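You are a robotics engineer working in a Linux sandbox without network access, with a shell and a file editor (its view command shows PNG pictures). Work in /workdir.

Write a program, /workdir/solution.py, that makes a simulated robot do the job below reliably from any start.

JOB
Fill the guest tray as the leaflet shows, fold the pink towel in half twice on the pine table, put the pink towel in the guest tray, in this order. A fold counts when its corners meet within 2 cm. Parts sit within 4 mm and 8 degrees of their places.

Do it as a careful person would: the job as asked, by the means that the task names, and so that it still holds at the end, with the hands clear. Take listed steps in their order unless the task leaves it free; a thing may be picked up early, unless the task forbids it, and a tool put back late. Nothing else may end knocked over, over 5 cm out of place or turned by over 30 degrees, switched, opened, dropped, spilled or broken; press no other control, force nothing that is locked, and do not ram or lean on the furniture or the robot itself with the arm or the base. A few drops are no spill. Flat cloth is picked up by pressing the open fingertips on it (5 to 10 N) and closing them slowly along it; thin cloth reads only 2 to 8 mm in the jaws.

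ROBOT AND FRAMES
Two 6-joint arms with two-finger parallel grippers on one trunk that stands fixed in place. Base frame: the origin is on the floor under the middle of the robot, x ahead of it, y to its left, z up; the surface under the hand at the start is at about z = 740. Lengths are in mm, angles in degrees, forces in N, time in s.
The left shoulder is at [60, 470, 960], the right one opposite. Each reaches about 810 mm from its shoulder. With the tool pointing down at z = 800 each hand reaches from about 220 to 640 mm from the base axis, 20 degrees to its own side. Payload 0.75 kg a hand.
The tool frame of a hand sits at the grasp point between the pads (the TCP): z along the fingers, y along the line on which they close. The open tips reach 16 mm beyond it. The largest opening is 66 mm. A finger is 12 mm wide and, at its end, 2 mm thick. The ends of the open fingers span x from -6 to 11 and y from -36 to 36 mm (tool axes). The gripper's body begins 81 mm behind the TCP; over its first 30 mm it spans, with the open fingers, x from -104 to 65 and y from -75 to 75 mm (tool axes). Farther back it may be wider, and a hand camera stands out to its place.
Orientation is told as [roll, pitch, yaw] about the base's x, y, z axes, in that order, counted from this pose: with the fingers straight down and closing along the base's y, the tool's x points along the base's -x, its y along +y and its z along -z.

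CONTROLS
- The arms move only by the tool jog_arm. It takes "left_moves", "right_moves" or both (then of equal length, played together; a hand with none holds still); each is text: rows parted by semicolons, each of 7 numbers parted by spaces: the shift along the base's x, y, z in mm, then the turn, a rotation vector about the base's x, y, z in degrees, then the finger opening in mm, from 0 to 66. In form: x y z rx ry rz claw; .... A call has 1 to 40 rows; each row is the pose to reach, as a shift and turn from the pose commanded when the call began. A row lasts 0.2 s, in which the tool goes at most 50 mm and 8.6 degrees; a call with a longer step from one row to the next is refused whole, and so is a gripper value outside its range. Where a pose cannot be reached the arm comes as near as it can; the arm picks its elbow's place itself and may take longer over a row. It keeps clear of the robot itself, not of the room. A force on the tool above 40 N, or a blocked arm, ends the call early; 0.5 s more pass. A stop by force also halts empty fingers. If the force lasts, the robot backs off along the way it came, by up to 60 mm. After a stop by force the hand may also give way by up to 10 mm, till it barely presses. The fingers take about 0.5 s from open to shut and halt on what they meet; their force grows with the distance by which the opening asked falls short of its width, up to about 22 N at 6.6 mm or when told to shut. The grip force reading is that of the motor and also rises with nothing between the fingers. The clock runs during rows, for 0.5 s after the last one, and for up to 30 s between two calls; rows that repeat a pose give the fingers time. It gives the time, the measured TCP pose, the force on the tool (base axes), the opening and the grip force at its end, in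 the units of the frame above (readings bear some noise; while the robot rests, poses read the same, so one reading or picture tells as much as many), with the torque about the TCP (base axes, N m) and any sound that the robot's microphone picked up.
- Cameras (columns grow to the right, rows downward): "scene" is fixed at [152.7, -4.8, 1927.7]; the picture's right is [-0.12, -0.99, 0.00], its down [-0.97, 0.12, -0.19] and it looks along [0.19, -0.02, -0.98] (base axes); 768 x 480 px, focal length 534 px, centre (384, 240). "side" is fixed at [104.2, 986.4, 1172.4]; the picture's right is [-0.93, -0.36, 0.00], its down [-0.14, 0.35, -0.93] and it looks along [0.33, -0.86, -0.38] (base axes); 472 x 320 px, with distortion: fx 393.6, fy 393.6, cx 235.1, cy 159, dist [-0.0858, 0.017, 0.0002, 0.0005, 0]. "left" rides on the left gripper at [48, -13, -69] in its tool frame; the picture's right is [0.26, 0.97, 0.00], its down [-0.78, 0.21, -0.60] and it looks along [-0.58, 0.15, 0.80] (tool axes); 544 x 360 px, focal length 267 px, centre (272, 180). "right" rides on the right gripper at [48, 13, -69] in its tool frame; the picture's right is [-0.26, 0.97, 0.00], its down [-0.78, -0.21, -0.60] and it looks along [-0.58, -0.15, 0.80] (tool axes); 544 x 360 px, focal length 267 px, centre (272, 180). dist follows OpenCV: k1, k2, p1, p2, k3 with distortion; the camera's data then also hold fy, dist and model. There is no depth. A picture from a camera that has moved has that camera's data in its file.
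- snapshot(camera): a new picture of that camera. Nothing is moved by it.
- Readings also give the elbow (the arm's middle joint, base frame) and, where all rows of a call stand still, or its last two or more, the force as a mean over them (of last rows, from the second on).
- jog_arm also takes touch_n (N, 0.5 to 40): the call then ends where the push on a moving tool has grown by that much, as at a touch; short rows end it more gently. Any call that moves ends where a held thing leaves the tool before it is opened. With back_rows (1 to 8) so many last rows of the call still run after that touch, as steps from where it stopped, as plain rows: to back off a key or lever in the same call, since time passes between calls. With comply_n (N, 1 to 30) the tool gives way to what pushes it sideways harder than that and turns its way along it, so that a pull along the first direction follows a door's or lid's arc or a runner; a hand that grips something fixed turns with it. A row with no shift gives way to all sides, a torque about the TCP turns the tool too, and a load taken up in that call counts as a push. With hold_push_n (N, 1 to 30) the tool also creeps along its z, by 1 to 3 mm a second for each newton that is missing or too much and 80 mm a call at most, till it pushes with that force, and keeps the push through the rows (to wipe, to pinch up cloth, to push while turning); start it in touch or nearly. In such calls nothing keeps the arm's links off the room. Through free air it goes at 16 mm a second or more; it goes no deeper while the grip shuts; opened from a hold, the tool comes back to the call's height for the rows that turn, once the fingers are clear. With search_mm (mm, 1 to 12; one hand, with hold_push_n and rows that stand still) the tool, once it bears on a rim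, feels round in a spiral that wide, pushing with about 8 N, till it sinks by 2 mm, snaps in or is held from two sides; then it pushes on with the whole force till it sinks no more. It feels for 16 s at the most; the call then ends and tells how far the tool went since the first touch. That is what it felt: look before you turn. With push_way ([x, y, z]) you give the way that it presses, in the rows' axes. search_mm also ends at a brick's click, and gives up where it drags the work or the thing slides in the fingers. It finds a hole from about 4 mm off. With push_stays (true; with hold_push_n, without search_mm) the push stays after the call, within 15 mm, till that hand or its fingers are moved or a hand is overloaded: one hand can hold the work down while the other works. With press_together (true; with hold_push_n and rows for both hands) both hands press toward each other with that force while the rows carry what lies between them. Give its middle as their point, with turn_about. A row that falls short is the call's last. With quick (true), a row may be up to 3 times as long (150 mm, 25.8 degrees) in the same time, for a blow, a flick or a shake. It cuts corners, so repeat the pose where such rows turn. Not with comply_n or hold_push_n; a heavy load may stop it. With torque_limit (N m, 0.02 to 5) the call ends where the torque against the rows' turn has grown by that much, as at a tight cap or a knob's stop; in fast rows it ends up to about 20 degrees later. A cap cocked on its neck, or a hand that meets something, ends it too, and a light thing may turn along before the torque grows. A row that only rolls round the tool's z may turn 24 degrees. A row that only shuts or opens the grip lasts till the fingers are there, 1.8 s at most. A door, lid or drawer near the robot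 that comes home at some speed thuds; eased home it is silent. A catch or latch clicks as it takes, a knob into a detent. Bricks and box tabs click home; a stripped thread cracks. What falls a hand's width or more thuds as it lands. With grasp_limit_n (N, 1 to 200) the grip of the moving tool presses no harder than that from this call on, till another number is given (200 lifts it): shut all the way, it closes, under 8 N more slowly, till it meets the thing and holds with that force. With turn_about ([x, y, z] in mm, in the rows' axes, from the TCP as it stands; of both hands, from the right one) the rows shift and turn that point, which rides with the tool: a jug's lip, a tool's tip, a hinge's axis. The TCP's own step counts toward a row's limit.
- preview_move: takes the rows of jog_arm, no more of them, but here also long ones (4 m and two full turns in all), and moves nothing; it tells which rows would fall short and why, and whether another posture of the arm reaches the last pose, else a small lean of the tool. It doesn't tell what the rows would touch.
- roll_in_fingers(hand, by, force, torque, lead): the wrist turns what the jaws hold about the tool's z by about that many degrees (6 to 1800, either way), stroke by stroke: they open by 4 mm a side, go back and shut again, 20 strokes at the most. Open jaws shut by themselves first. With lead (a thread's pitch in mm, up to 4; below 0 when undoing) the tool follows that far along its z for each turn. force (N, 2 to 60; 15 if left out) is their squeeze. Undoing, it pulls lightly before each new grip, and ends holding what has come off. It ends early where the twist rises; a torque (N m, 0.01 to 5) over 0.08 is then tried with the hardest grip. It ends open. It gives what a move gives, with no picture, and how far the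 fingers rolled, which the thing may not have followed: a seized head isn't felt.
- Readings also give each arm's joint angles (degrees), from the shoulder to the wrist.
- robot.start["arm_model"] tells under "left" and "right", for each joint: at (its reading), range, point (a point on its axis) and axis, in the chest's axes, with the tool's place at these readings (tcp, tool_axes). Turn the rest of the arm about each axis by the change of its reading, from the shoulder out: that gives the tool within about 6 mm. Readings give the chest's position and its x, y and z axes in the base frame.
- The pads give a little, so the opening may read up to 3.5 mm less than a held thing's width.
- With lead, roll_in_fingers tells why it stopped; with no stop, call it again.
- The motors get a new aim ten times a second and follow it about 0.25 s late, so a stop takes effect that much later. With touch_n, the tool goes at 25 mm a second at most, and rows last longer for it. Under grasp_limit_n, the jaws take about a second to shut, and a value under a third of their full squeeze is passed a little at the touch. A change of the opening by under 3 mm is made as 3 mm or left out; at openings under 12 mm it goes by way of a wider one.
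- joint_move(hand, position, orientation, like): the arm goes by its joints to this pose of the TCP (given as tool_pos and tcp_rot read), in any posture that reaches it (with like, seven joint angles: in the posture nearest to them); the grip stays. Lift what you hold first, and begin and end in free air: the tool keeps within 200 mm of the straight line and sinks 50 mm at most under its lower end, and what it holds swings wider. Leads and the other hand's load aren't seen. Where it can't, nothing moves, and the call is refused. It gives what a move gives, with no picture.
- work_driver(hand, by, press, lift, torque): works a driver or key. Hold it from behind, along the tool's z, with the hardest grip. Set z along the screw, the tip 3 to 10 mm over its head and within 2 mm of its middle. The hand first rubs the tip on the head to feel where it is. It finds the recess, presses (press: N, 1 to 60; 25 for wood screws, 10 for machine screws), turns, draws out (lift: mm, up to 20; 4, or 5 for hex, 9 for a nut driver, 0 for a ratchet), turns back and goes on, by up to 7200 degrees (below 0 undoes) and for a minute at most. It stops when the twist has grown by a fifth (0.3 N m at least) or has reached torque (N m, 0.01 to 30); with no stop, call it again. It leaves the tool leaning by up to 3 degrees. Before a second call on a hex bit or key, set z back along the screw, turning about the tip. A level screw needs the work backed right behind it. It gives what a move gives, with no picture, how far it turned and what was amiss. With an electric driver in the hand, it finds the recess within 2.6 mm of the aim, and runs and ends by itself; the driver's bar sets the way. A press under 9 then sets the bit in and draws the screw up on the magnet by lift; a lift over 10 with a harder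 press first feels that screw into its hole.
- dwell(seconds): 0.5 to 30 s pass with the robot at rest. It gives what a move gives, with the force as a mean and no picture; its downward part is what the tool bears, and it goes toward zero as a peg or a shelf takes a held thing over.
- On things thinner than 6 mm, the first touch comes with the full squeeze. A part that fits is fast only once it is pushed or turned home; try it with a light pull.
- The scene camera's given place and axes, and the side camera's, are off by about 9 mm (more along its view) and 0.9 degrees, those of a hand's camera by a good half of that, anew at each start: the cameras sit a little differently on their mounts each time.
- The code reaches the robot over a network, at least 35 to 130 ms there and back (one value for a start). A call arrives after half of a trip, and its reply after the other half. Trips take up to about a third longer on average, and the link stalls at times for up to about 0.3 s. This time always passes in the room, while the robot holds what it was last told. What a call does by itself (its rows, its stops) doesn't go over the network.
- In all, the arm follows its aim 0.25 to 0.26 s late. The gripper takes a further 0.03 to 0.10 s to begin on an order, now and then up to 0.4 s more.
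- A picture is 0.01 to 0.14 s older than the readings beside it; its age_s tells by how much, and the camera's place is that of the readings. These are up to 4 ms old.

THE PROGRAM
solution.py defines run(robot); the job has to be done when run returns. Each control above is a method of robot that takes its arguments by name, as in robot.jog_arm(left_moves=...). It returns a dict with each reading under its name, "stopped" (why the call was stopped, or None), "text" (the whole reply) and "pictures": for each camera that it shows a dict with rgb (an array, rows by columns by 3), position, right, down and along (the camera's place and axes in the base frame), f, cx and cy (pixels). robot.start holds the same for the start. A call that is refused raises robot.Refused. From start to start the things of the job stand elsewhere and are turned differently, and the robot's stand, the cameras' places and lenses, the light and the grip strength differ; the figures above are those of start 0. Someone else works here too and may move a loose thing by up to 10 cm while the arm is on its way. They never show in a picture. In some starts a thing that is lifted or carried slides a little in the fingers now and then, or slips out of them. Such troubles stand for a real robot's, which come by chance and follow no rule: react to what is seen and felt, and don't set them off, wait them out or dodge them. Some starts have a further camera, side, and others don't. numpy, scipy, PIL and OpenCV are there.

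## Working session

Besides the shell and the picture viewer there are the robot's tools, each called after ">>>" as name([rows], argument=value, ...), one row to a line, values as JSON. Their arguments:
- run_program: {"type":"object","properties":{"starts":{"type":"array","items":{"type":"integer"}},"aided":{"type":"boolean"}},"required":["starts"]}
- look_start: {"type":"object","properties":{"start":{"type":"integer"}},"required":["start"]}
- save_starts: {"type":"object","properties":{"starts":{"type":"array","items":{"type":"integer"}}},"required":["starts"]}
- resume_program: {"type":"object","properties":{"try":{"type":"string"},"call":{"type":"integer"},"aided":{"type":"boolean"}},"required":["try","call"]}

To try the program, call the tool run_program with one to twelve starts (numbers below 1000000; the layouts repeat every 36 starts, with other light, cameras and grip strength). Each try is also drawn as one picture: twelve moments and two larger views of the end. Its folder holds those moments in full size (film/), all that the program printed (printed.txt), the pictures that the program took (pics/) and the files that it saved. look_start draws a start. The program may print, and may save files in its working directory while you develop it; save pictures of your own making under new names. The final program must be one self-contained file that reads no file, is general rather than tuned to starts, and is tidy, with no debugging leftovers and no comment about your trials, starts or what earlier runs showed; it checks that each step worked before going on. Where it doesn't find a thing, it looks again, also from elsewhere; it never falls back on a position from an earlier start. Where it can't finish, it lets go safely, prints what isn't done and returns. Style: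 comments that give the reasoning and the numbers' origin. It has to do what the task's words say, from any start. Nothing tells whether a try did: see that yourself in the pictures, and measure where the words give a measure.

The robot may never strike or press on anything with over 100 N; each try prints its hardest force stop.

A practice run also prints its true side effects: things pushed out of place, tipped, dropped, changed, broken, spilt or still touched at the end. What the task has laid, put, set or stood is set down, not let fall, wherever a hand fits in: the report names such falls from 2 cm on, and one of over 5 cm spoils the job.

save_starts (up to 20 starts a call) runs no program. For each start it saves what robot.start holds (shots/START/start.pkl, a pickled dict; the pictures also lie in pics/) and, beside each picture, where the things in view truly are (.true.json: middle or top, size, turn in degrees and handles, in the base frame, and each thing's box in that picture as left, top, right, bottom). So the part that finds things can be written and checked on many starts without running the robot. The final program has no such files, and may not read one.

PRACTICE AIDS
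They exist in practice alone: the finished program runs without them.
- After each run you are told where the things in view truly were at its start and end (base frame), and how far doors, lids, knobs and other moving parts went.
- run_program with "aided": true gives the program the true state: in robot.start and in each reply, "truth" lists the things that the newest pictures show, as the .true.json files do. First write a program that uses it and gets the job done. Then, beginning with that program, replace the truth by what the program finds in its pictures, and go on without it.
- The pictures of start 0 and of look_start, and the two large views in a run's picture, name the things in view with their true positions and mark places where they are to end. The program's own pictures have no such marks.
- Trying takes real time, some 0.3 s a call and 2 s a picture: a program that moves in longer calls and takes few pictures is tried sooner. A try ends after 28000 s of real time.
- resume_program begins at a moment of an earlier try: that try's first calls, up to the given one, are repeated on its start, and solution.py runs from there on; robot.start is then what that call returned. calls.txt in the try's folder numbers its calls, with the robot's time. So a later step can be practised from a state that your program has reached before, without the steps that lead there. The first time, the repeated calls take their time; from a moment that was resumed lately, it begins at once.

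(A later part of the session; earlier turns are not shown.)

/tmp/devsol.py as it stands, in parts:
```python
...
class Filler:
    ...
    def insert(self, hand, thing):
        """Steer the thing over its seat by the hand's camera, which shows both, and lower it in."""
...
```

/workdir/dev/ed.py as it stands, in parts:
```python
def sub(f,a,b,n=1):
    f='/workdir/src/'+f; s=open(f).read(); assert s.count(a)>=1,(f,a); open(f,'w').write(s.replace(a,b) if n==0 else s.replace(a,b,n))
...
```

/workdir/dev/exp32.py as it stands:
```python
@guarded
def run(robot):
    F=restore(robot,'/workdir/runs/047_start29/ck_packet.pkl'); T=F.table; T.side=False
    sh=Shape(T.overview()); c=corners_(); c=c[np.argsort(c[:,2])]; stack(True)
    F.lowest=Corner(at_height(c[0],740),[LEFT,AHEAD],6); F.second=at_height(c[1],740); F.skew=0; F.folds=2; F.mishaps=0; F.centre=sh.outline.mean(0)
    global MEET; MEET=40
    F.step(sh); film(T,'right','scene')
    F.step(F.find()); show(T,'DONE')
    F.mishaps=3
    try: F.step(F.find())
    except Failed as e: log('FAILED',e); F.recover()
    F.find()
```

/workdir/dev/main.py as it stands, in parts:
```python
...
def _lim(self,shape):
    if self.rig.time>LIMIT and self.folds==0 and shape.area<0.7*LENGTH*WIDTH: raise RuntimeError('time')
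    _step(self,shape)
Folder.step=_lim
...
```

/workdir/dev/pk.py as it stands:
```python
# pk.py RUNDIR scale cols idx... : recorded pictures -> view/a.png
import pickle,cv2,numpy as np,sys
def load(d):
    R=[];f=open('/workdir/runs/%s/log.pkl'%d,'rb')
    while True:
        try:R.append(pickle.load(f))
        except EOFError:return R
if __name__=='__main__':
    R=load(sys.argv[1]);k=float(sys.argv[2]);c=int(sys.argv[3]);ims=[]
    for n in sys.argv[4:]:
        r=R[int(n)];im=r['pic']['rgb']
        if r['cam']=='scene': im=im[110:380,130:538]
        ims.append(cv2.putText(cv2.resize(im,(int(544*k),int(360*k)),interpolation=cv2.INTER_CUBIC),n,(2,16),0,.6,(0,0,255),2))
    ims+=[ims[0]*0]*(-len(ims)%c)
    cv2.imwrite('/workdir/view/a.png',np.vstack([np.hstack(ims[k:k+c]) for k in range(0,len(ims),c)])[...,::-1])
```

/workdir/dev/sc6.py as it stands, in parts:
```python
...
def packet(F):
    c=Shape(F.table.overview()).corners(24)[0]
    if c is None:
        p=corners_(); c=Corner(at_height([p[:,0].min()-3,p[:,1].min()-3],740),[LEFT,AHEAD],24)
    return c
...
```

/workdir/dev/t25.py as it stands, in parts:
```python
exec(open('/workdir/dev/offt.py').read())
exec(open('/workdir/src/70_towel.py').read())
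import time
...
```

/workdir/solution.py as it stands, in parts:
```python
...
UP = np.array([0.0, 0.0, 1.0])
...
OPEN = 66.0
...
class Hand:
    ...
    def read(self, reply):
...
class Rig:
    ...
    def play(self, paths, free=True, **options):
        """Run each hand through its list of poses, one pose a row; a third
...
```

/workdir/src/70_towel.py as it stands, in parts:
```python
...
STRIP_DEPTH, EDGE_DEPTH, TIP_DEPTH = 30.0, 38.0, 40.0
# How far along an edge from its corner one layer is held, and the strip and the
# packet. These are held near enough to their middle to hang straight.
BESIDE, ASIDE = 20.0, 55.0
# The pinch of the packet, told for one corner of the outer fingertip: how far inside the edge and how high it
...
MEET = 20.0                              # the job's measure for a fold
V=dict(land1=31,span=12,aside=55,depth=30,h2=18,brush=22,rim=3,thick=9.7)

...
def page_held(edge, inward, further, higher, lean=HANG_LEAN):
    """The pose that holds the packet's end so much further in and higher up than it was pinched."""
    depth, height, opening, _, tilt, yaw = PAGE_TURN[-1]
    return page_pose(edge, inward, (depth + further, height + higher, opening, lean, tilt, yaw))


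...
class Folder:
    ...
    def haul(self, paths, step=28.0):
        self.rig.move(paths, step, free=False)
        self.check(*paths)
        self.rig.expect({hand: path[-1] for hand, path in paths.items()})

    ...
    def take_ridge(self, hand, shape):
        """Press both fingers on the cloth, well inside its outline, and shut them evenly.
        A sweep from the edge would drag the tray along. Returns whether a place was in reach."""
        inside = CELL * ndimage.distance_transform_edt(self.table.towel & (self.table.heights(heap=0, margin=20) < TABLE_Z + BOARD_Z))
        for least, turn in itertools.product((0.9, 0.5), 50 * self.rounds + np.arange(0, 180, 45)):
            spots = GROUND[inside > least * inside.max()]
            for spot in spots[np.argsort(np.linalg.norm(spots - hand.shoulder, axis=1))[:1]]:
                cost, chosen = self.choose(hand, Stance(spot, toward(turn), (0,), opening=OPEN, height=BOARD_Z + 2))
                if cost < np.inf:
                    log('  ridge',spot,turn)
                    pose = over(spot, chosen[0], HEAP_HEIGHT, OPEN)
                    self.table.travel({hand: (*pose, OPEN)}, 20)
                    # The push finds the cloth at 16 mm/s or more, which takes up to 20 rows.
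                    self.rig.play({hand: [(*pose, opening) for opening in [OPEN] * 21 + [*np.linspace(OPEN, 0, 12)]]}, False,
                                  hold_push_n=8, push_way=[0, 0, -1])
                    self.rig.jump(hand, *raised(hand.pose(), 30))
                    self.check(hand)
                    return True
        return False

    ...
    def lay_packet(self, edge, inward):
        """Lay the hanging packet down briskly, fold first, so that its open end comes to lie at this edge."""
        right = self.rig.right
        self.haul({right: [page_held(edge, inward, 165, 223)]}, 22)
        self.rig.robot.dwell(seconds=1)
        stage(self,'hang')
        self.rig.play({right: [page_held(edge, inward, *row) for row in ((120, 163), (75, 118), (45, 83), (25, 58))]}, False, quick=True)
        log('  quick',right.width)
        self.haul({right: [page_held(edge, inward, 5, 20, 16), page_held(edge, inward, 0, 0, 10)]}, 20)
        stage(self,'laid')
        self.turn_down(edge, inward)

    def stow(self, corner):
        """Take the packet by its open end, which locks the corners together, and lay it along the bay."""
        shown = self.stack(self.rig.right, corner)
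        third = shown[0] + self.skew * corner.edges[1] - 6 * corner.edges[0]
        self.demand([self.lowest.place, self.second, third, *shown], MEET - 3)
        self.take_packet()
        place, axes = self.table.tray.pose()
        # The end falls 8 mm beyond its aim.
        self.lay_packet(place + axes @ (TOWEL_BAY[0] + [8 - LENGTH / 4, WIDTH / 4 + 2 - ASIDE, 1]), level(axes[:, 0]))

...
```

View /workdir/view/a.png

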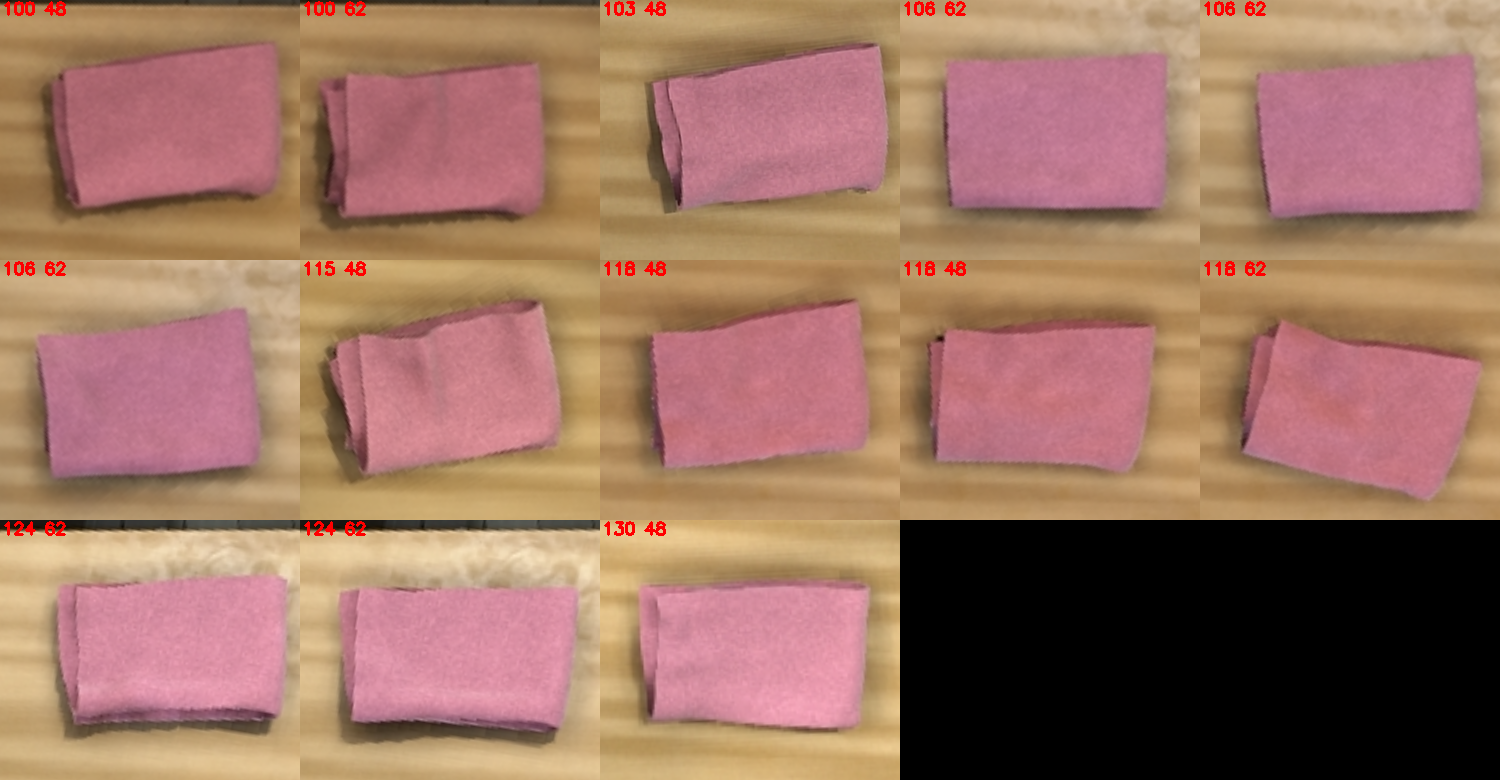

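```bash
cd /workdir; python3 - <<'E'
import pickle
C=pickle.load(open('runs/079_start29/calls.pkl','rb'))
for i,(n,k,r) in enumerate(C):
    if i>=30: print(i,n,{a:(b if len(str(b))<60 else str(b)[:60]+'..%d'%len(str(b).split(';'))) for a,b in k.items()},r.get('time'),r.get('right_tool_pos'),r.get('right_width'),r.get('right_finger_force'),r.get('right_contact_force'),r.get('stopped'))
E
grep -l "ridge" dev/*.py; cat runs/064_start29/log.txt | cut -c1-200 | head -40; sed -n 150,353p src/10_motion.py
```

```text
30 jog_arm {'right_moves': '-0.000 0.000 -0.000 0.000 0.000 -0.000 66.000; 18.625 24.873..14'} 807.7 [446.1, -346.5, 822.1] 65.8 0.0 [-3.9, -1.6, 2.7] None
31 jog_arm {'right_moves': '0.423 1.854 -1.124 0.618 -0.117 -0.198 66.000; 0.423 1.854 -..33', 'hold_push_n': 8, 'push_way': [0, 0, -1]} 814.4 [452.3, -343.1, 774.4] 40.2 2.4 [-0.3, 0.5, 6.0] stopped in row 26 (right hand): the held thing left the tool; the commanded pose is now the measured one
32 joint_move {'hand': 'right', 'position': [452.124753514613, -343.1136230177609, 804.4322261388279], 'orientation': '[2.206080511789229, -0.8906592597367725, -39.38953017580691]..1', 'like': '[17.703324864244326, 25.199525456703295, 0.0, 107.1105473395..1'} 815.8 [444.0, -345.4, 787.1] 40.2 0.0 [2.4, 0.5, -4.0] None
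33 jog_arm {'right_moves': '0.335 2.076 27.232 0.410 -0.583 0.110 0.000; -1.058 1.692 52..19'} 820.2 [437.7, -345.8, 1236.1] 0.0 25.6 [-6.2, -0.9, -7.0] None
34 jog_arm {'right_moves': '0.000 0.000 0.000 0.000 0.000 0.000 40.000'} 821.6 [437.7, -345.8, 1236.4] 40.0 0.0 [-1.3, 0.1, -1.9] None
35 jog_arm {'right_moves': '0.708 1.614 14.013 -0.181 0.253 -0.158 40.000; 0.355 1.471 3..4'} 823.0 [437.9, -345.4, 1283.5] 40.0 0.0 [-5.7, -1.7, -7.4] None
36 jog_arm {'right_moves': '-0.000 -0.000 0.000 0.000 0.000 0.000 40.000; -27.865 -29.75..12'} 826.0 [229.7, -630.0, 1018.9] 40.0 0.1 [1.2, 0.7, 2.5] None
37 snapshot {'camera': 'scene'} None None None None None None
dev/exp28.py
dev/sc3.py
FILM 0 t754 ([[323, 0, 743], [316, -2, 748], [324, -8, 756], [331, 2, 764]], 0.27) L [ 228.  632. 1020.] 43.6 R [ 228. -631. 1022.] 43.6
START [323, 0, 3] [[-7, -2, 5], [1, -8, 13], [8, 2, 21]] max 16
  plan right cost 11 [(0, [61, 63, 43, -3, 70, -117])]
STOP stopped in row 12 (right hand): the held thing left the tool; the commanded pose is now the measured one
FILM 1 t766 ([[324, 5, 743], [318, 3, 749], [329, -4, 758], [338, 7, 759]], 0.26) L [251.  78. 871.] 65.7 R [353.  41. 771.] 48.8
  half 48.8 [357, 41, 755] [324, 5, 3] [[-6, -2, 6], [5, -9, 15], [14, 2, 16]] max 20
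FILM 2 t769 ([[325, 6, 743], [319, 3, 748], [331, 12, 762], [342, 24, 760]], 0.24) L [251.  78. 871.] 65.7 R [357.  46. 770.] 9.6
  shut 9.6 [360, 47, 754] [325, 6, 3] [[-6, -3, 5], [6, 6, 19], [17, 18, 17]] max 31
FAILED it found no way there; nothing moved
                    and 10 < q[4] < 120 and abs(q[5]) < 168)

    def can_pass(self, p, axes):
        """Whether rows may lead through this pose. Near a straight wrist the arm would flip over."""
        q = self.joints(p, axes)
        return q is None or bool(q[2] < 165 and abs(q[3]) < 110 and q[4] > 9)

    def leaned(self, p, axes):
        """These tool axes, leant away from the shoulder no more than it takes
        to bring p within reach. The wrist then comes up to 200 mm nearer."""
        outward = unit(np.asarray(p) - self.shoulder)
        pivot = unit(np.cross(axes[:, 2], outward))
        for angle in np.arange(0, np.degrees(np.arccos(np.clip(axes[:, 2] @ outward, -1, 1))) + 1):
            leant = rot_vec(angle * pivot) @ axes
            q = self.joints(p, leant)
            if q is not None and q[1] - self.zero[1] < 67.5 and q[2] > 39:
                return leant
        raise Failed("the %s hand cannot reach %s" % (self.name, np.round(p)))

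    def pose(self):
        """Where the TCP truly is, and the tool's axes."""
        return self.tool(self.q + self.zero)

    @property
    def place(self):
        return self.pose()[0]

    @property
    def axes(self):
        return self.pose()[1]

    def bearing(self, p):
        return heading(np.asarray(p)[:2] - self.shoulder[:2])

    def between(self, a, b, t):
        """A fraction t of the way from pose a to pose b. The tool turns the
        way round that keeps the wrist off its stop, which lies straight back."""
        first, last = (wrap(heading(axes[:, 1]) - 90 - self.bearing(p)) + self.bearing(p) for p, axes in (a[:2], b[:2]))
        rest = turn_between(rot_z(last - first) @ a[1], b[1])
        return a[0] + t * (b[0] - a[0]), rot_vec(t * rest) @ rot_z(t * (last - first)) @ a[1]

    def lag_band(self, q):
        """Command minus angle at which each joint slides backward (row 0) and
        forward (row 1). Measured by stepping the joints to and fro; the
        shoulder's share grows with the lever of the arm's weight."""
        elbow, wrist = self.chain(q)[:2]
        lever = norm((elbow - self.shoulder)[:2]) + norm((wrist - self.shoulder)[:2])
        return self.lag_bias + [[-0.17, -0.5 - 0.0033 * lever, -0.6, -0.17, -0.33, -0.12],
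                                [0.17, 0.3 - 0.00103 * lever, 0.18, 0.17, 0.02, 0.2]]


def blend(a, b, t):
    """The pose a fraction t of the straight way from pose a to pose b."""
    return a[0] + t * (np.asarray(b[0]) - a[0]), rot_vec(t * turn_between(a[1], b[1])) @ a[1]


def rows_needed(a, b, step, turn=7.0):
    return max(1, int(np.ceil(max(norm(np.asarray(b[0]) - a[0]) / step, norm(turn_between(a[1], b[1])) / turn))))


class Rig:
    """Moves the hands through true poses and takes pictures."""

    def __init__(self, robot):
        self.robot = robot
        self.left, self.right = Hand("left", robot.start), Hand("right", robot.start)
        self.hands = (self.left, self.right)
        self.stopped, self.short = None, False

    def order(self, control, **arguments):
        try:
            reply = control(**arguments)
        except self.robot.Refused as refusal:
            raise Failed(str(refusal)) from None
        for hand in self.hands:
            hand.read(reply)
        self.stopped = reply["stopped"]
        self.short = "hand out of reach" in reply["text"]    # which ends the call for both hands
        self.time = reply["time"]

    def jump(self, hand, p, axes):
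        """Go by the joints to a pose in free air. Unlike the rows, this order
        is absolute, so afterwards the commanded pose is known exactly."""
        command = hand.joints(p, hand.leaned(p, axes)) - hand.zero
        p, axes = hand.tool(command)
        angles = Rotation.from_matrix(axes @ DOWN).as_euler("xyz", degrees=True)
        self.order(self.robot.joint_move, hand=hand.name, position=(p - hand.shift).tolist(),
                   orientation=angles.tolist(), like=np.insert(command, 2, 0).tolist())
        hand.command, hand.in_step, hand.extra = command, not self.stopped, np.zeros(6)

    def play(self, paths, free=True, **options):
        """Run each hand through its list of poses, one pose a row; a third
        entry in a pose sets the opening. Every joint is commanded ahead of
        its aim by the lag at which it begins to slide, since the dead band
        would otherwise cost up to 25 mm at the tool. `free` says that nothing
        is touched, so that the lag at the end can be learnt from."""
        commands, ends, each = {}, {}, np.arange(6)
        for hand, path in paths.items():
            q, last = hand.q, hand.place
            commands[hand] = [(*hand.tool(hand.command), hand.opening)]
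            for pose in path:
                aim = hand.joints(pose[0], hand.leaned(pose[0], pose[1]), q + hand.zero) - hand.zero
                # Turning back costs more in accuracy than a quarter of a degree is worth.
                goes = np.abs(aim - q) > np.where((aim > q) == hand.forward, 0.1, 0.25)
                hand.forward, q = np.where(goes, aim > q, hand.forward), np.where(goes, aim, q)
                hand.extra, last = hand.extra * np.exp(-norm(pose[0] - last) / 200), pose[0]
                command = aim + hand.lag_band(aim)[hand.forward, each] + hand.extra
                commands[hand].append((*hand.tool(command), pose[2] if len(pose) > 2 else commands[hand][-1][2]))
            ends[hand] = (command, np.abs(aim - hand.q) > 1)
        self.send(commands, options)
        for hand, (command, moved) in ends.items():
            hand.command = command
            if self.stopped:
                # The command was cut short and has been set to where the tool is.
                hand.command, hand.in_step = hand.q, False
            elif self.short or options.get("hold_push_n"):
                # The robot has changed the command, to keep clear of itself or to keep up the push.
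                hand.command, hand.in_step = hand.q + hand.lag_band(hand.q)[hand.forward, each], False
            elif free:
                unforeseen = command - hand.q - hand.lag_band(hand.q)[hand.forward, each]
                if hand.in_step:
                    learnt = 0.2 * moved * np.clip(unforeseen, -0.6, 0.6)
                    hand.lag_bias[hand.forward, each] += learnt
                else:    # most likely the command was not what it was taken for
                    learnt = 0.7 * moved * unforeseen
                    hand.command = command - learnt
                hand.extra = np.clip(unforeseen - learnt, -1.5, 1.5)

    def send(self, commands, options):
        """Send lists of commanded poses, each beginning with the present one."""
        fine = {hand: poses[:1] for hand, poses in commands.items()}
        stretch = 3 if options.get("quick") else 1
        for k in range(1, len(next(iter(commands.values())))):
            # A row may go 50 mm and 8.6 degrees at most.
            n = max(rows_needed(c[k - 1], c[k], 49 * stretch, 8.4 * stretch) for c in commands.values())
            for hand, c in commands.items():
                fine[hand] += [(*blend(c[k - 1], c[k], i / n), c[k][2]) for i in range(1, n + 1)]
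        for first in range(0, len(next(iter(fine.values()))) - 1, 40):
            rows = {}
            for hand, poses in fine.items():
                p0, axes0, _ = poses[first]
                part = poses[first + 1:first + 41]
                rows[hand.name + "_moves"] = "; ".join(
                    " ".join("%.3f" % v for v in (*(p - p0), *turn_between(axes0, axes), opening))
                    for p, axes, opening in part)
                hand.opening = part[-1][2]
            self.order(self.robot.jog_arm, **rows, **options)
            if self.stopped:
                return

    def move(self, goals, step=35.0, free=True, **options):
        """Move in straight lines through each hand's list of poses, the hands
        in step, by about `step` mm a row, easing into the last pose."""
        paths = {hand: [] for hand in goals}
        last = {hand: hand.pose() for hand in goals}
        legs = len(next(iter(goals.values())))
        for k in range(legs):
            n = max(rows_needed(last[hand], poses[k], step) for hand, poses in goals.items())
            parts = np.arange(1, n + 1) / n
            if k == legs - 1 and max(norm(poses[k][0] - last[hand][0]) for hand, poses in goals.items()) > 12 * n:
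                parts = np.insert(parts, n - 1, 1 - 0.3 / n)
            for hand, poses in goals.items():
                paths[hand] += [blend(last[hand], poses[k], t) + tuple(poses[k][2:]) for t in parts]
                last[hand] = poses[k]
        self.play(paths, free, **options)

    def expect(self, goals):
        """Make sure that the last move ran to its end and got there."""
        if self.stopped:
            raise Failed(self.stopped)
        for hand, pose in goals.items():
            if norm(hand.place - pose[0]) > 25:
                raise Failed("the %s hand fell short of its aim" % hand.name)

    def approach(self, hand, pose):
        """Come down onto a pose from 16 mm above and a little aside, so that
        the shoulder's joints and the elbow all arrive in a definite direction."""
        wrist = pose[0] - WRIST_TO_TCP * pose[1][:, 2] - hand.shoulder
        aside = rot_z(heading(wrist)) @ [4.5 if wrist[2] > 0 else -4.5, 4, 0]
        self.play({hand: [(pose[0] + height * UP + share * aside, pose[1])
                          for height, share in ((14, 1), (16, 1), (9, 0.5), (3, 0), (0, 0))]})

    def settle(self, hand, pose, within=1.0, tries=3):
        """Approach a pose again until the hand is no further off than `within`,
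        or twice that in height; returns how far off it is. A joint that turns back
        for a small step misses by up to 5 mm, but the same approach repeats to 0.7 mm."""
        for left in range(tries, -1, -1):
            off = norm((hand.place - pose[0]) * [1, 1, 0.5])
            if off <= within or not left:
                return off
            self.approach(hand, pose)

    def grip(self, openings, rows=1, relax=False, **options):
        """Change the openings evenly over some rows. The arms keep their push or,
        to relax, give it up. The gripper leaves out steps of under 3 mm."""
        commands, ends = {}, {}
        for hand, opening in openings.items():
            ends[hand] = hand.q + hand.lag_band(hand.q).mean(0) if relax else hand.command
            first = np.clip(hand.width if opening > hand.opening else hand.opening, 0, OPEN)
            commands[hand] = [(*hand.tool(hand.command), hand.opening)] + [(*hand.tool(ends[hand]), hand.opening)] * relax
            commands[hand] += [(*hand.tool(ends[hand]), w) for w in np.linspace(first, opening, rows + 1)[1:]]
        self.send(commands, options)
        for hand, command in ends.items():
            hand.command, hand.in_step = (hand.q, False) if self.stopped else (command, hand.in_step)
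```

```bash
cd /workdir; python3 - <<'E'
exec(open('/workdir/dev/ed.py').read())
f='70_towel.py'
sub(f,'''# How far along an edge from its corner one layer is held, and the strip and the
# packet. These are held near enough to their middle to hang straight.
BESIDE, ASIDE = 20.0, 55.0''','''# How far along an edge from its corner one layer is held, and the packet. Held
# nearer to its middle, the packet hangs straighter, but its corners droop and are tucked in.
BESIDE, ASIDE = 20.0, 43.0''')
sub(f,'''                    self.rig.play({hand: [(*pose, opening) for opening in [OPEN] * 21 + [*np.linspace(OPEN, 0, 12)]]}, False,
                                  hold_push_n=8, push_way=[0, 0, -1])
''','''                    openings = [OPEN] * 21 + [*np.linspace(OPEN, 0, 12)]
                    for _ in range(4):    # the robot breaks off where a rising fold falls back
                        self.rig.play({hand: [(*pose, opening) for opening in openings]}, False, hold_push_n=8, push_way=[0, 0, -1])
                        if not self.rig.stopped:
                            break
                        pose, openings = hand.pose(), np.linspace(hand.width, 0, 9)
''')
sub(f,'''        self.haul({right: [page_held(edge, inward, 165, 223)]}, 22)
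''','''        # Held off its middle, it hangs askew. So the sweep begins further to the right.
        aside = V['swerve'] * np.cross(inward, UP)
        self.haul({right: [page_held(edge + aside, inward, 165, 223)]}, 22)
''')
sub(f,'''        self.rig.play({right: [page_held(edge, inward, *row) for row in ((120, 163), (75, 118), (45, 83), (25, 58))]}, False, quick=True)
''','''        self.rig.play({right: [page_held(edge + share * aside, inward, further, higher) for further, higher, share
                               in ((120, 163, 1), (75, 118, 0.7), (45, 83, 0.4), (25, 58, 0.2))]}, False, quick=True)
''')
sub(f,"rim=3,thick=9.7)","rim=3,thick=9.7,swerve=20)")
sub(f,"WIDTH / 4 + 2 - ASIDE, 1]","WIDTH / 4 - 2 - ASIDE, 1]")
E
sed -i 's/F.lowest=Corner(at_height(c\[0\],740)/F.lowest=Corner(at_height(c[0]+[1,-4,0],740)/' dev/exp32.py
sed -i 's/^    _step(self,shape)/    return _step(self,shape)/' dev/main.py
cat >> dev/exp32.py <<'E'
E
python3 - <<'E'
import numpy as np
print(np.cross([1,0,0],[0,0,1]))
E
dev/build.sh dev/exp32.py; python3 -c "import ast;ast.parse(open('/workdir/solution.py').read())"
```

```text
[ 0 -1  0]
```

>>> resume_program(try="047_start29", call=475, aided=true)

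```text
start 29: the program ran to its end; ended at 841 s after 38 calls; force stops 0; side effects: none; picture: runs/080_start29/film.png
truly, at the start (base frame, mm): soap dish middle [442.0, 399.0, 750.0], turned -50.0 degrees; guest soap middle [653.0, 260.0, 752.0], turned 67.0 degrees; tumbler middle [552.0, 171.0, 784.0], turned 143.0 degrees; guest lotion middle [301.0, 148.0, 780.0], turned 109.0 degrees; guest shampoo middle [532.0, 280.0, 780.0], turned 28.0 degrees; pink towel middle [470.0, 4.0, 760.0], its own corners [[352.0, 36.0, 743.0], [432.0, -59.0, 743.0], [567.0, -128.0, 744.0], [370.0, 14.0, 764.0]], 28% lying open; pine table top [615.0, -100.0, 740.0], turned -90.0 degrees; guest tray top [445.0, -338.0, 745.0], turned -90.0 degrees
truly, at the end (base frame, mm): soap dish middle [367.0, -481.0, 755.0], turned 90.0 degrees; guest soap middle [365.0, -483.0, 761.0], turned 90.0 degrees; tumbler middle [536.0, -481.0, 789.0], turned 16.0 degrees; guest lotion middle [459.0, -460.0, 784.0], turned -36.0 degrees; guest shampoo middle [458.0, -503.0, 784.0], turned -71.0 degrees; pink towel middle [401.0, 146.0, 765.0], its own corners [[336.0, 156.0, 743.0], [340.0, 144.0, 743.0], [335.0, 65.0, 743.0], [338.0, 61.0, 747.0]], 17% lying open; pine table top [615.0, -100.0, 740.0], turned -90.0 degrees; guest tray top [445.0, -338.0, 745.0], turned -90.0 degrees; guest tray middle [445.0, -385.0, 752.0], turned -90.0 degrees
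```

```bash
cd /workdir; cut -c1-220 runs/080_start29/log.txt; python3 dev/pk.py runs/080_start29 0.8 3 4 5 7 9 10 12
```

```text
LOOK 0 scene t=753.6 call 1
STEP folds 2 area 0.27 [7, 4, 3, 5] t754 open 0.27 stack [323, 0, 743] [[-7, -2, 5], [1, -8, 13], [8, 2, 21]] max 16 [43.6, 43.6]
  sides [225 137 212 139] area 0.98
CHECKPOINT fold2_1 call 476 t 753.6
LOOK 1 right t=758.8 call 3
  inspect right 2 [ 2.1 -1.   0. ] err [[-6, -12, -3], [1, -10, -8], [-7, -4, -16], [-14, -14, -24]]
  SEEN2 16 [[-8,2],[6,-3],[7,3],[-9,0],[-9,0],[1,-8]] true 16 [[-1,4],[-8,2],[0,-4],[7,6]]
  pushed rim 5 dz 1.6
FILM 2 t774 ([[320, 19, 775], [316, 21, 789], [330, 29, 807], [337, 34, 806]], 0.23) L [ 228.  633. 1021.] 43.6 R [353.  31. 789.] 8.5
  closed 8.5  [320, 19, 35] [[-4, 2, 14], [10, 10, 32], [17, 15, 31]] max 25
LOOK 3 right t=775.4 call 10
  lifted 8.5 stayed 0.00  [323, 38, 85] [[-3, 2, 14], [9, 10, 32], [17, 15, 32]] max 24
FILM 4 t784 ([[521, -288, 995], [521, -285, 1005], [526, -299, 1026], [532, -307, 1026]], 0.1) L [ 228.  633. 1021.] 43.6 R [ 538. -323. 1007.] 8.2
  hang 8.2  [521, -288, 255] [[0, 3, 10], [5, -11, 31], [11, -19, 31]] max 25
  quick 8.2
FILM 5 t788 ([[348, -276, 775], [360, -265, 790], [369, -280, 810], [376, -288, 808]], 0.24) L [ 228.  633. 1021.] 43.6 R [ 374. -306.  790.] 8.2
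  laid 8.2  [348, -276, 35] [[12, 11, 15], [21, -4, 35], [28, -12, 33]] max 30
FILM 7 t792 ([[344, -267, 754], [338, -265, 770], [334, -281, 782], [346, -279, 786]], 0.26) L [ 228.  633. 1021.] 43.6 R [ 346. -298.  844.] 56.4
LOOK 8 scene t=797.4 call 24
   fit guest tray True 60/61/206 chi 0.1 sd 0.24 err [ 0.2 -2.8 -0. ] yaw -0.1 tilt 0.2/0
STEP folds 3 area 0.26 [6, 5, 2, 6] t797 open 0.26 stack [344, -267, 754] [[-6, 2, 16], [-10, -14, 28], [2, -12, 32]] max 17 [43.6, 56.4]
  inside [-109.3  -86.4] [116.6  79.4] area 1.06
LOOK 9 right t=800.9 call 26
  inspect right 2 [-1.6 14.2  0. ] err [[-4, 2, -8], [2, 0, -24], [6, 16, -36], [-6, 14, -40]]
  SEEN3 20 [[-9,18],[-9,18],[-11,17]] true 17 [[-6,17],[-12,19],[-16,3],[-4,5]]
FILM 10 t801 ([[344, -267, 754], [338, -265, 770], [334, -281, 782], [346, -279, 786]], 0.26) L [ 228.  633. 1020.] 43.6 R [ 345. -299.  846.] 66.0
DONE t801 open 0.26 stack [344, -267, 754] [[-6, 2, 16], [-10, -14, 28], [2, -12, 32]] max 17 [43.6, 66.0]
LOOK 11 scene t=804.5 call 29
   fit guest tray True 60/61/206 chi 0.1 sd 0.24 err [ 0.2 -2.8 -0. ] yaw -0.1 tilt 0.2/0
STEP folds 3 area 0.26 [6, 5, 2, 5] t804 open 0.26 stack [344, -267, 754] [[-6, 2, 16], [-10, -14, 28], [2, -12, 32]] max 17 [43.6, 66.0]
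  ridge [ 404. -348.  740.] 50
FAILED the towel had to be fetched
LOOK 12 scene t=841.2 call 38
   fit guest tray True 60/61/206 chi 0.1 sd 0.26 err [ 0.2 -2.8 -0. ] yaw -0.1 tilt 0.2/0Traceback (most recent call last):
  File "/workdir/dev/pk.py", line 9, in <module>
    R=load(sys.argv[1]);k=float(sys.argv[2]);c=int(sys.argv[3]);ims=[]
  File "/workdir/dev/pk.py", line 4, in load
    R=[];f=open('/workdir/runs/%s/log.pkl'%d,'rb')
           ~~~~^^^^^^^^^^^^^^^^^^^^^^^^^^^^^^^^^^^
FileNotFoundError: [Errno 2] No such file or directory: '/workdir/runs/runs/080_start29/log.pkl'
```

View /workdir/view/a.png

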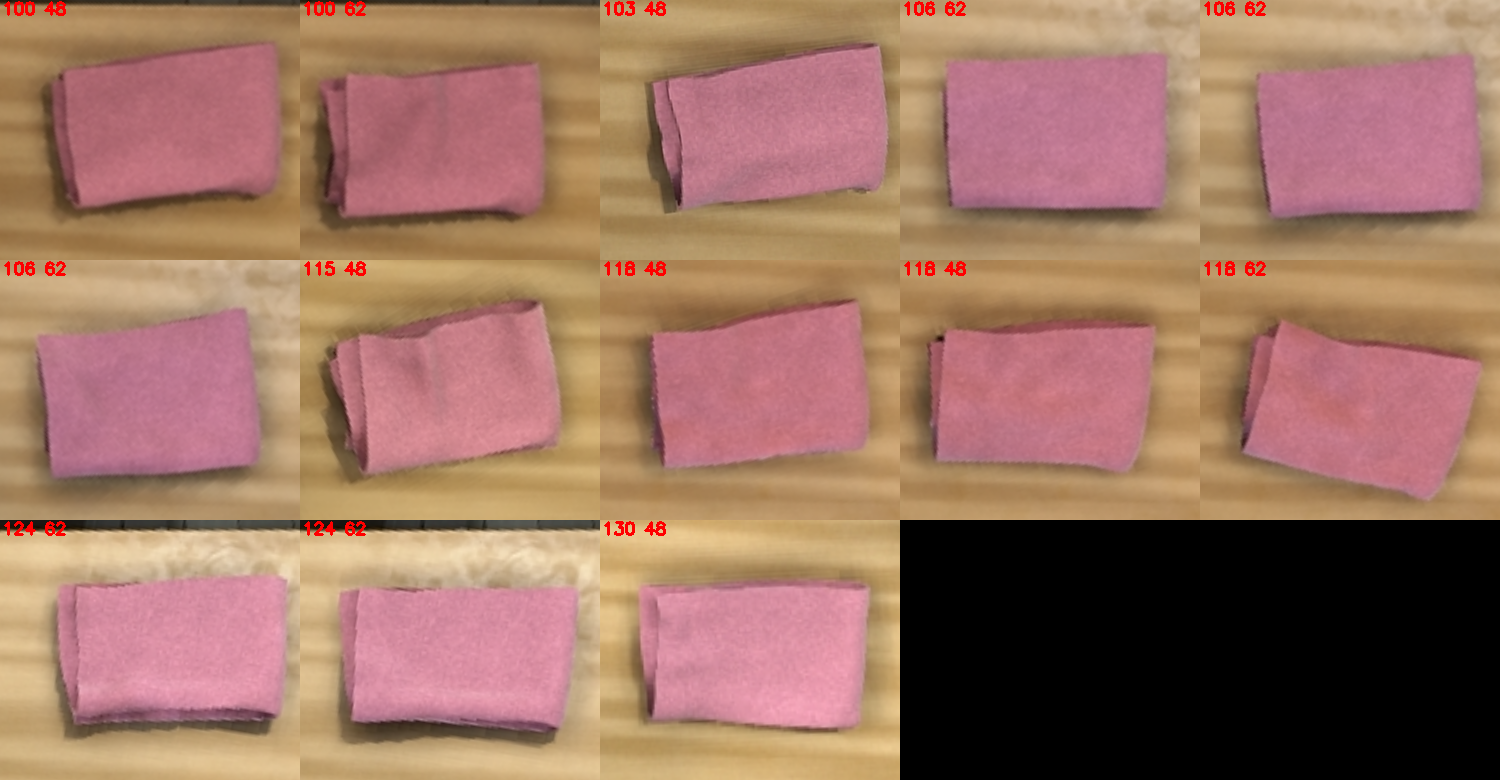

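```bash
cd /workdir; python3 dev/pk.py 080_start29 1 2 9 8 5 12
```

```text
(no output)
```

View /workdir/view/a.png

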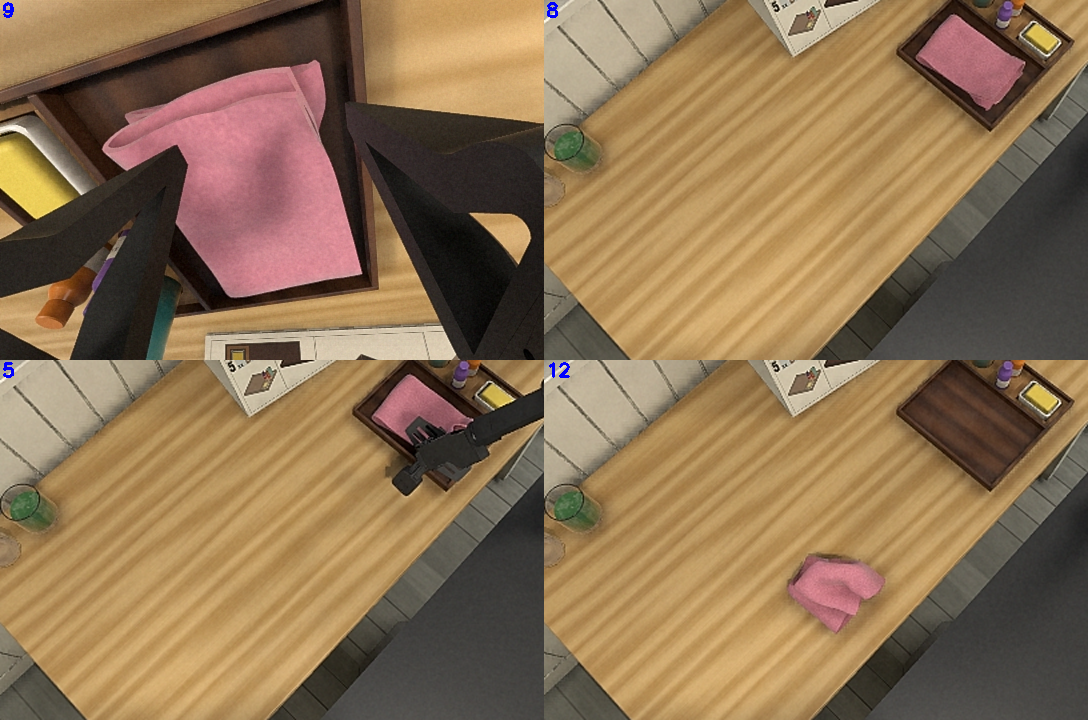

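```bash
cd /workdir; python3 - <<'E'
import sys; sys.path.insert(0,'dev')
import pickle,cv2,numpy as np
from pk import load
R=load('080_start29'); Q=load('079_start29')
def crop(e,x0,y0,x1,y1,k): return cv2.resize(e['pic']['rgb'][y0:y1,x0:x1],None,fx=k,fy=k,interpolation=cv2.INTER_CUBIC)
a=np.hstack([crop(R[9],90,30,370,210,2.6),crop(Q[9],90,30,370,210,2.6)])
b=np.hstack([cv2.resize(R[3]['pic']['rgb'],(728,468)),cv2.resize(Q[3]['pic']['rgb'],(728,468))])
cv2.imwrite('view/a.png',np.vstack([a,b])[...,::-1])
E
```

```text
(no output)
```

View /workdir/view/a.png

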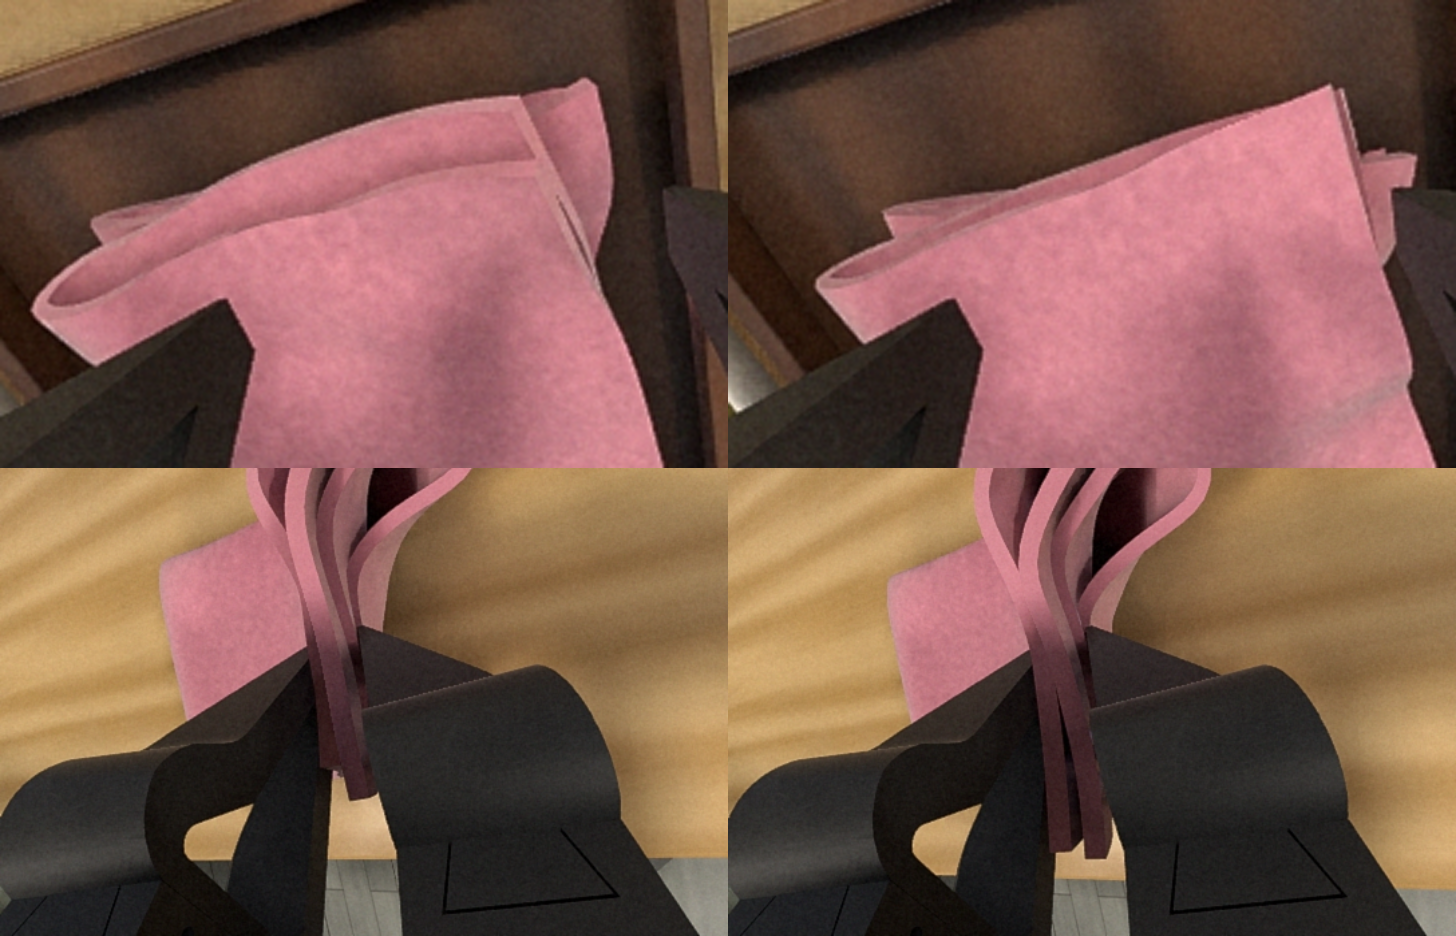

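```bash
cd /workdir; cat dev/sc7.py | head -70; for s in 106 118 124 100 130; do echo == $s; grep -E "^ +(closed|laid|end|hang) |CYCLE|pushed" runs/078_start$s/log.txt | grep -v "closed \[" | cut -c1-150 | head -32; done
```

```text
BASE_=(list(PAGE_PUSH),list(PAGE_TURN),list(PAGE_BACK),page_held)
def setvar(tilt=35,mid=28,push=9,aside=55,h=34,lean=10):
    global PAGE_PUSH,PAGE_TURN,PAGE_BACK,ASIDE
    PAGE_PUSH=[(e+(push-9)*max(e,0)/9,*m) for e,*m in BASE_[0]]
    def mod(r,first): 
        e,z,w,l,t,y=r; return (e+(push-9)*first,z*h/34,w,l+(lean-10)*min(1,(24-l)/14),t*tilt/35,y)
    PAGE_TURN=[mod(r,max(0,1-k/3)) for k,r in enumerate(BASE_[1])]; PAGE_BACK=[mod(r,0) for r in BASE_[2]]
    page_held.__defaults__=(mid,); ASIDE=aside
_stow=Folder.stow; CYCLES=8
def _cycles(F,corner):
    rng=np.random.default_rng(int(os.getcwd().split('start')[-1])+1000*int(os.getcwd().split('/')[-1][:3])); stack(True)
    for n in range(CYCLES):
        v={k:o[rng.integers(2)] for k,o in FACTORS.items()}; setvar(**v); log('TRIAL',v,stack())
        try:
            F.take_packet(corner); edge=F.home+[ASIDE,12,1]
            F.haul({F.rig.right:[page_held(edge+[0,-60,0],toward(20),0,228)]},22)
            F.lay_packet(edge,LEFT); endlook(F,F.home+12*UP,LEFT)
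        except Failed as e:
            log('  FAILED',e)
            with contextlib.suppress(Failed): F.recover()
        corner=Shape(F.table.overview()).corners(24)[0]; log('  after',stack())
        if corner is None or spread_()>32: break
    setvar(); log('REAL',stack())
    if corner is None: raise RuntimeError('spoilt')
    for n in range(3):
        try: _stow(F,corner); break
        except Failed as e:
            log('  FAILED',e)
            with contextlib.suppress(Failed): F.recover()
            corner=Shape(F.table.overview()).corners(24)[0]
            if corner is None: break
    F.table.overview()
    show(F.table,'DONE'); raise SystemError
FACTORS=dict(tilt=(32,44),mid=(12,30),push=(7,12),aside=(48,62),h=(29,36))
Folder.stow=_cycles
== 106
  pushed rim -14 dz 2.6
  closed 8.5  [332, -3, 22] [[5, 9, 17], [18, 21, 36], [-5, 33, 43]] max 33
  hang 8.2  [350, 150, 234] [[-16, 16, 3], [-10, 22, 27], [-37, 17, 34]] max 41
  laid 8.0  [325, 4, 16] [[1, 8, 19], [14, 22, 41], [-11, 30, 49]] max 32
  end 65.6  [317, -8, 3] [[1, -2, 6], [25, -13, 15], [-5, -8, 15]] max 30
  pushed rim -8 dz 1.2
  closed 8.6  [317, 2, 23] [[6, 3, 14], [24, 17, 40], [-2, 34, 45]] max 34
  hang 8.6  [357, 153, 237] [[-22, 23, 2], [-9, 23, 29], [-40, 27, 34]] max 48
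  laid 8.5  [327, 9, 19] [[6, 1, 13], [21, 18, 41], [-6, 31, 45]] max 32
  end 66.0  [329, 0, 3] [[2, 0, 6], [24, -8, 15], [-5, -5, 17]] max 29
  pushed rim -14 dz 1.3
  closed 11.2  [339, 14, 34] [[-6, 13, 17], [7, 15, 24], [-20, 30, 39]] max 36
  hang 10.4  [343, 172, 233] [[-10, 3, 17], [-2, 1, 26], [-27, -4, 45]] max 27
  laid 10.2  [337, 13, 39] [[-7, 13, 10], [1, 14, 19], [-21, 26, 37]] max 33
  end 66.0  [334, -26, 3] [[7, -1, 9], [21, 1, 26], [-7, 1, 20]] max 28
== 118
  pushed rim 2 dz 2.0
  closed 8.8  [315, 25, 29] [[1, 4, 17], [-9, 4, 29], [-9, 12, 37]] max 15
  hang 8.5  [328, 191, 236] [[1, -2, 16], [-12, -12, 23], [-16, -8, 35]] max 18
  laid 8.5  [323, 29, 31] [[2, 4, 15], [-9, 4, 27], [-10, 11, 36]] max 15
  end 65.5  [322, 1, 14] [[4, -7, 3], [-3, -12, 9], [-7, -10, 18]] max 12
  pushed rim 18 dz 1.7
  closed 9.2  [312, 34, 40] [[1, 3, 9], [-3, 5, 18], [-8, 9, 21]] max 12
  hang 9.0  [329, 196, 249] [[-2, -2, 9], [-7, -6, 17], [-13, -6, 20]] max 14
  laid 9.0  [327, 32, 43] [[1, 3, 8], [-1, 4, 18], [-6, 8, 20]] max 10
  end 66.0  [324, -24, 3] [[6, -9, 3], [3, -6, 10], [-11, 9, 16]] max 25
  pushed rim -1 dz 1.5
  closed 13.2  [313, -2, 24] [[-3, 1, 22], [-2, 9, 33], [-15, 19, 18]] max 24
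  hang 12.8  [318, 191, 227] [[-2, -13, 19], [0, -14, 30], [-12, 2, 26]] max 20
  laid 12.8  [316, 28, 24] [[-2, 3, 21], [0, 8, 31], [-9, 23, 19]] max 25
  end 66.0  [314, 9, 3] [[7, -15, 4], [6, -10, 11], [-9, 11, 12]] max 31
== 124
  pushed rim 2 dz 2.0
  closed 8.5  [312, 11, 19] [[2, 7, 19], [-10, 10, 37], [0, 26, 36]] max 26
  hang 8.2  [347, 169, 236] [[-9, 12, -3], [-24, 5, 11], [-22, 23, 19]] max 32
  laid 7.9  [327, 22, 19] [[4, -2, 13], [-12, 8, 34], [-2, 21, 31]] max 24
  end 66.0  [325, 15, 3] [[1, -7, 5], [-9, -13, 10], [-2, 3, 25]] max 17
  pushed rim 2 dz 2.2
  closed 8.7  [334, 16, 18] [[-5, 14, 12], [-18, 13, 16], [-17, 40, 41]] max 43
  hang 8.2  [333, 190, 214] [[5, 2, 8], [-7, -4, 11], [-12, -2, 46]] max 17
  laid 8.1  [327, 20, 7] [[8, 1, 22], [-7, 3, 29], [-6, 28, 52]] max 30
  end 66.0  [324, 21, 3] [[4, -25, 0], [-4, -37, 0], [-3, -19, 19]] max 37
  pushed rim -6 dz 2.1
  closed 7.0  [320, 24, 3] [[4, -26, 0], [-4, -16, 28], [-8, 8, 46]] max 36
  pushed rim -5 dz 1.8
  closed 8.2  [317, 24, 3] [[9, 2, 46], [4, -2, 67], [11, 8, 63]] max 14
  pushed rim -7 dz 2.1
  closed 7.9  [308, 24, 3] [[13, -27, 0], [18, -23, 14], [2, 7, 46]] max 36
== 100
  pushed rim 2 dz 0.9
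  closed 8.9  [330, 17, 37] [[3, 6, 15], [8, 9, 33], [1, 16, 32]] max 16
  hang 8.9  [329, 184, 241] [[-2, 5, 16], [0, -5, 32], [-9, 2, 34]] max 11
  laid 8.9  [319, 29, 34] [[6, 6, 15], [9, 6, 34], [1, 15, 32]] max 15
  end 65.5  [321, 7, 3] [[3, -4, 5], [10, -11, 12], [-1, -2, 21]] max 15
  pushed rim 1 dz 0.9
  closed 10.7  [330, 11, 14] [[4, 6, 20], [-4, 21, 48], [-17, 36, 55]] max 40
  hang 10.0  [362, 185, 200] [[-9, -4, 30], [-25, -3, 37], [-47, -2, 63]] max 47
  laid 9.6  [366, 0, 22] [[-22, 18, 17], [-33, 27, 26], [-45, 47, 46]] max 65
  end 65.9  [332, -35, 3] [[-2, 23, 6], [10, 7, 10], [-8, 24, 19]] max 25
== 130
  pushed rim 11 dz 1.4
  closed 9.6  [340, -7, 10] [[-12, 9, 16], [-13, 0, 19], [6, 23, 50]] max 30
  hang 8.8  [350, 186, 217] [[-24, 7, 10], [-21, -3, 6], [-15, 2, 47]] max 25
  laid 8.4  [340, 16, 17] [[-7, 6, 0], [-17, 5, 9], [2, 24, 42]] max 27
  end 66.0  [323, 0, 3] [[-4, 9, 5], [-5, -18, 2], [-1, -4, 28]] max 27
```

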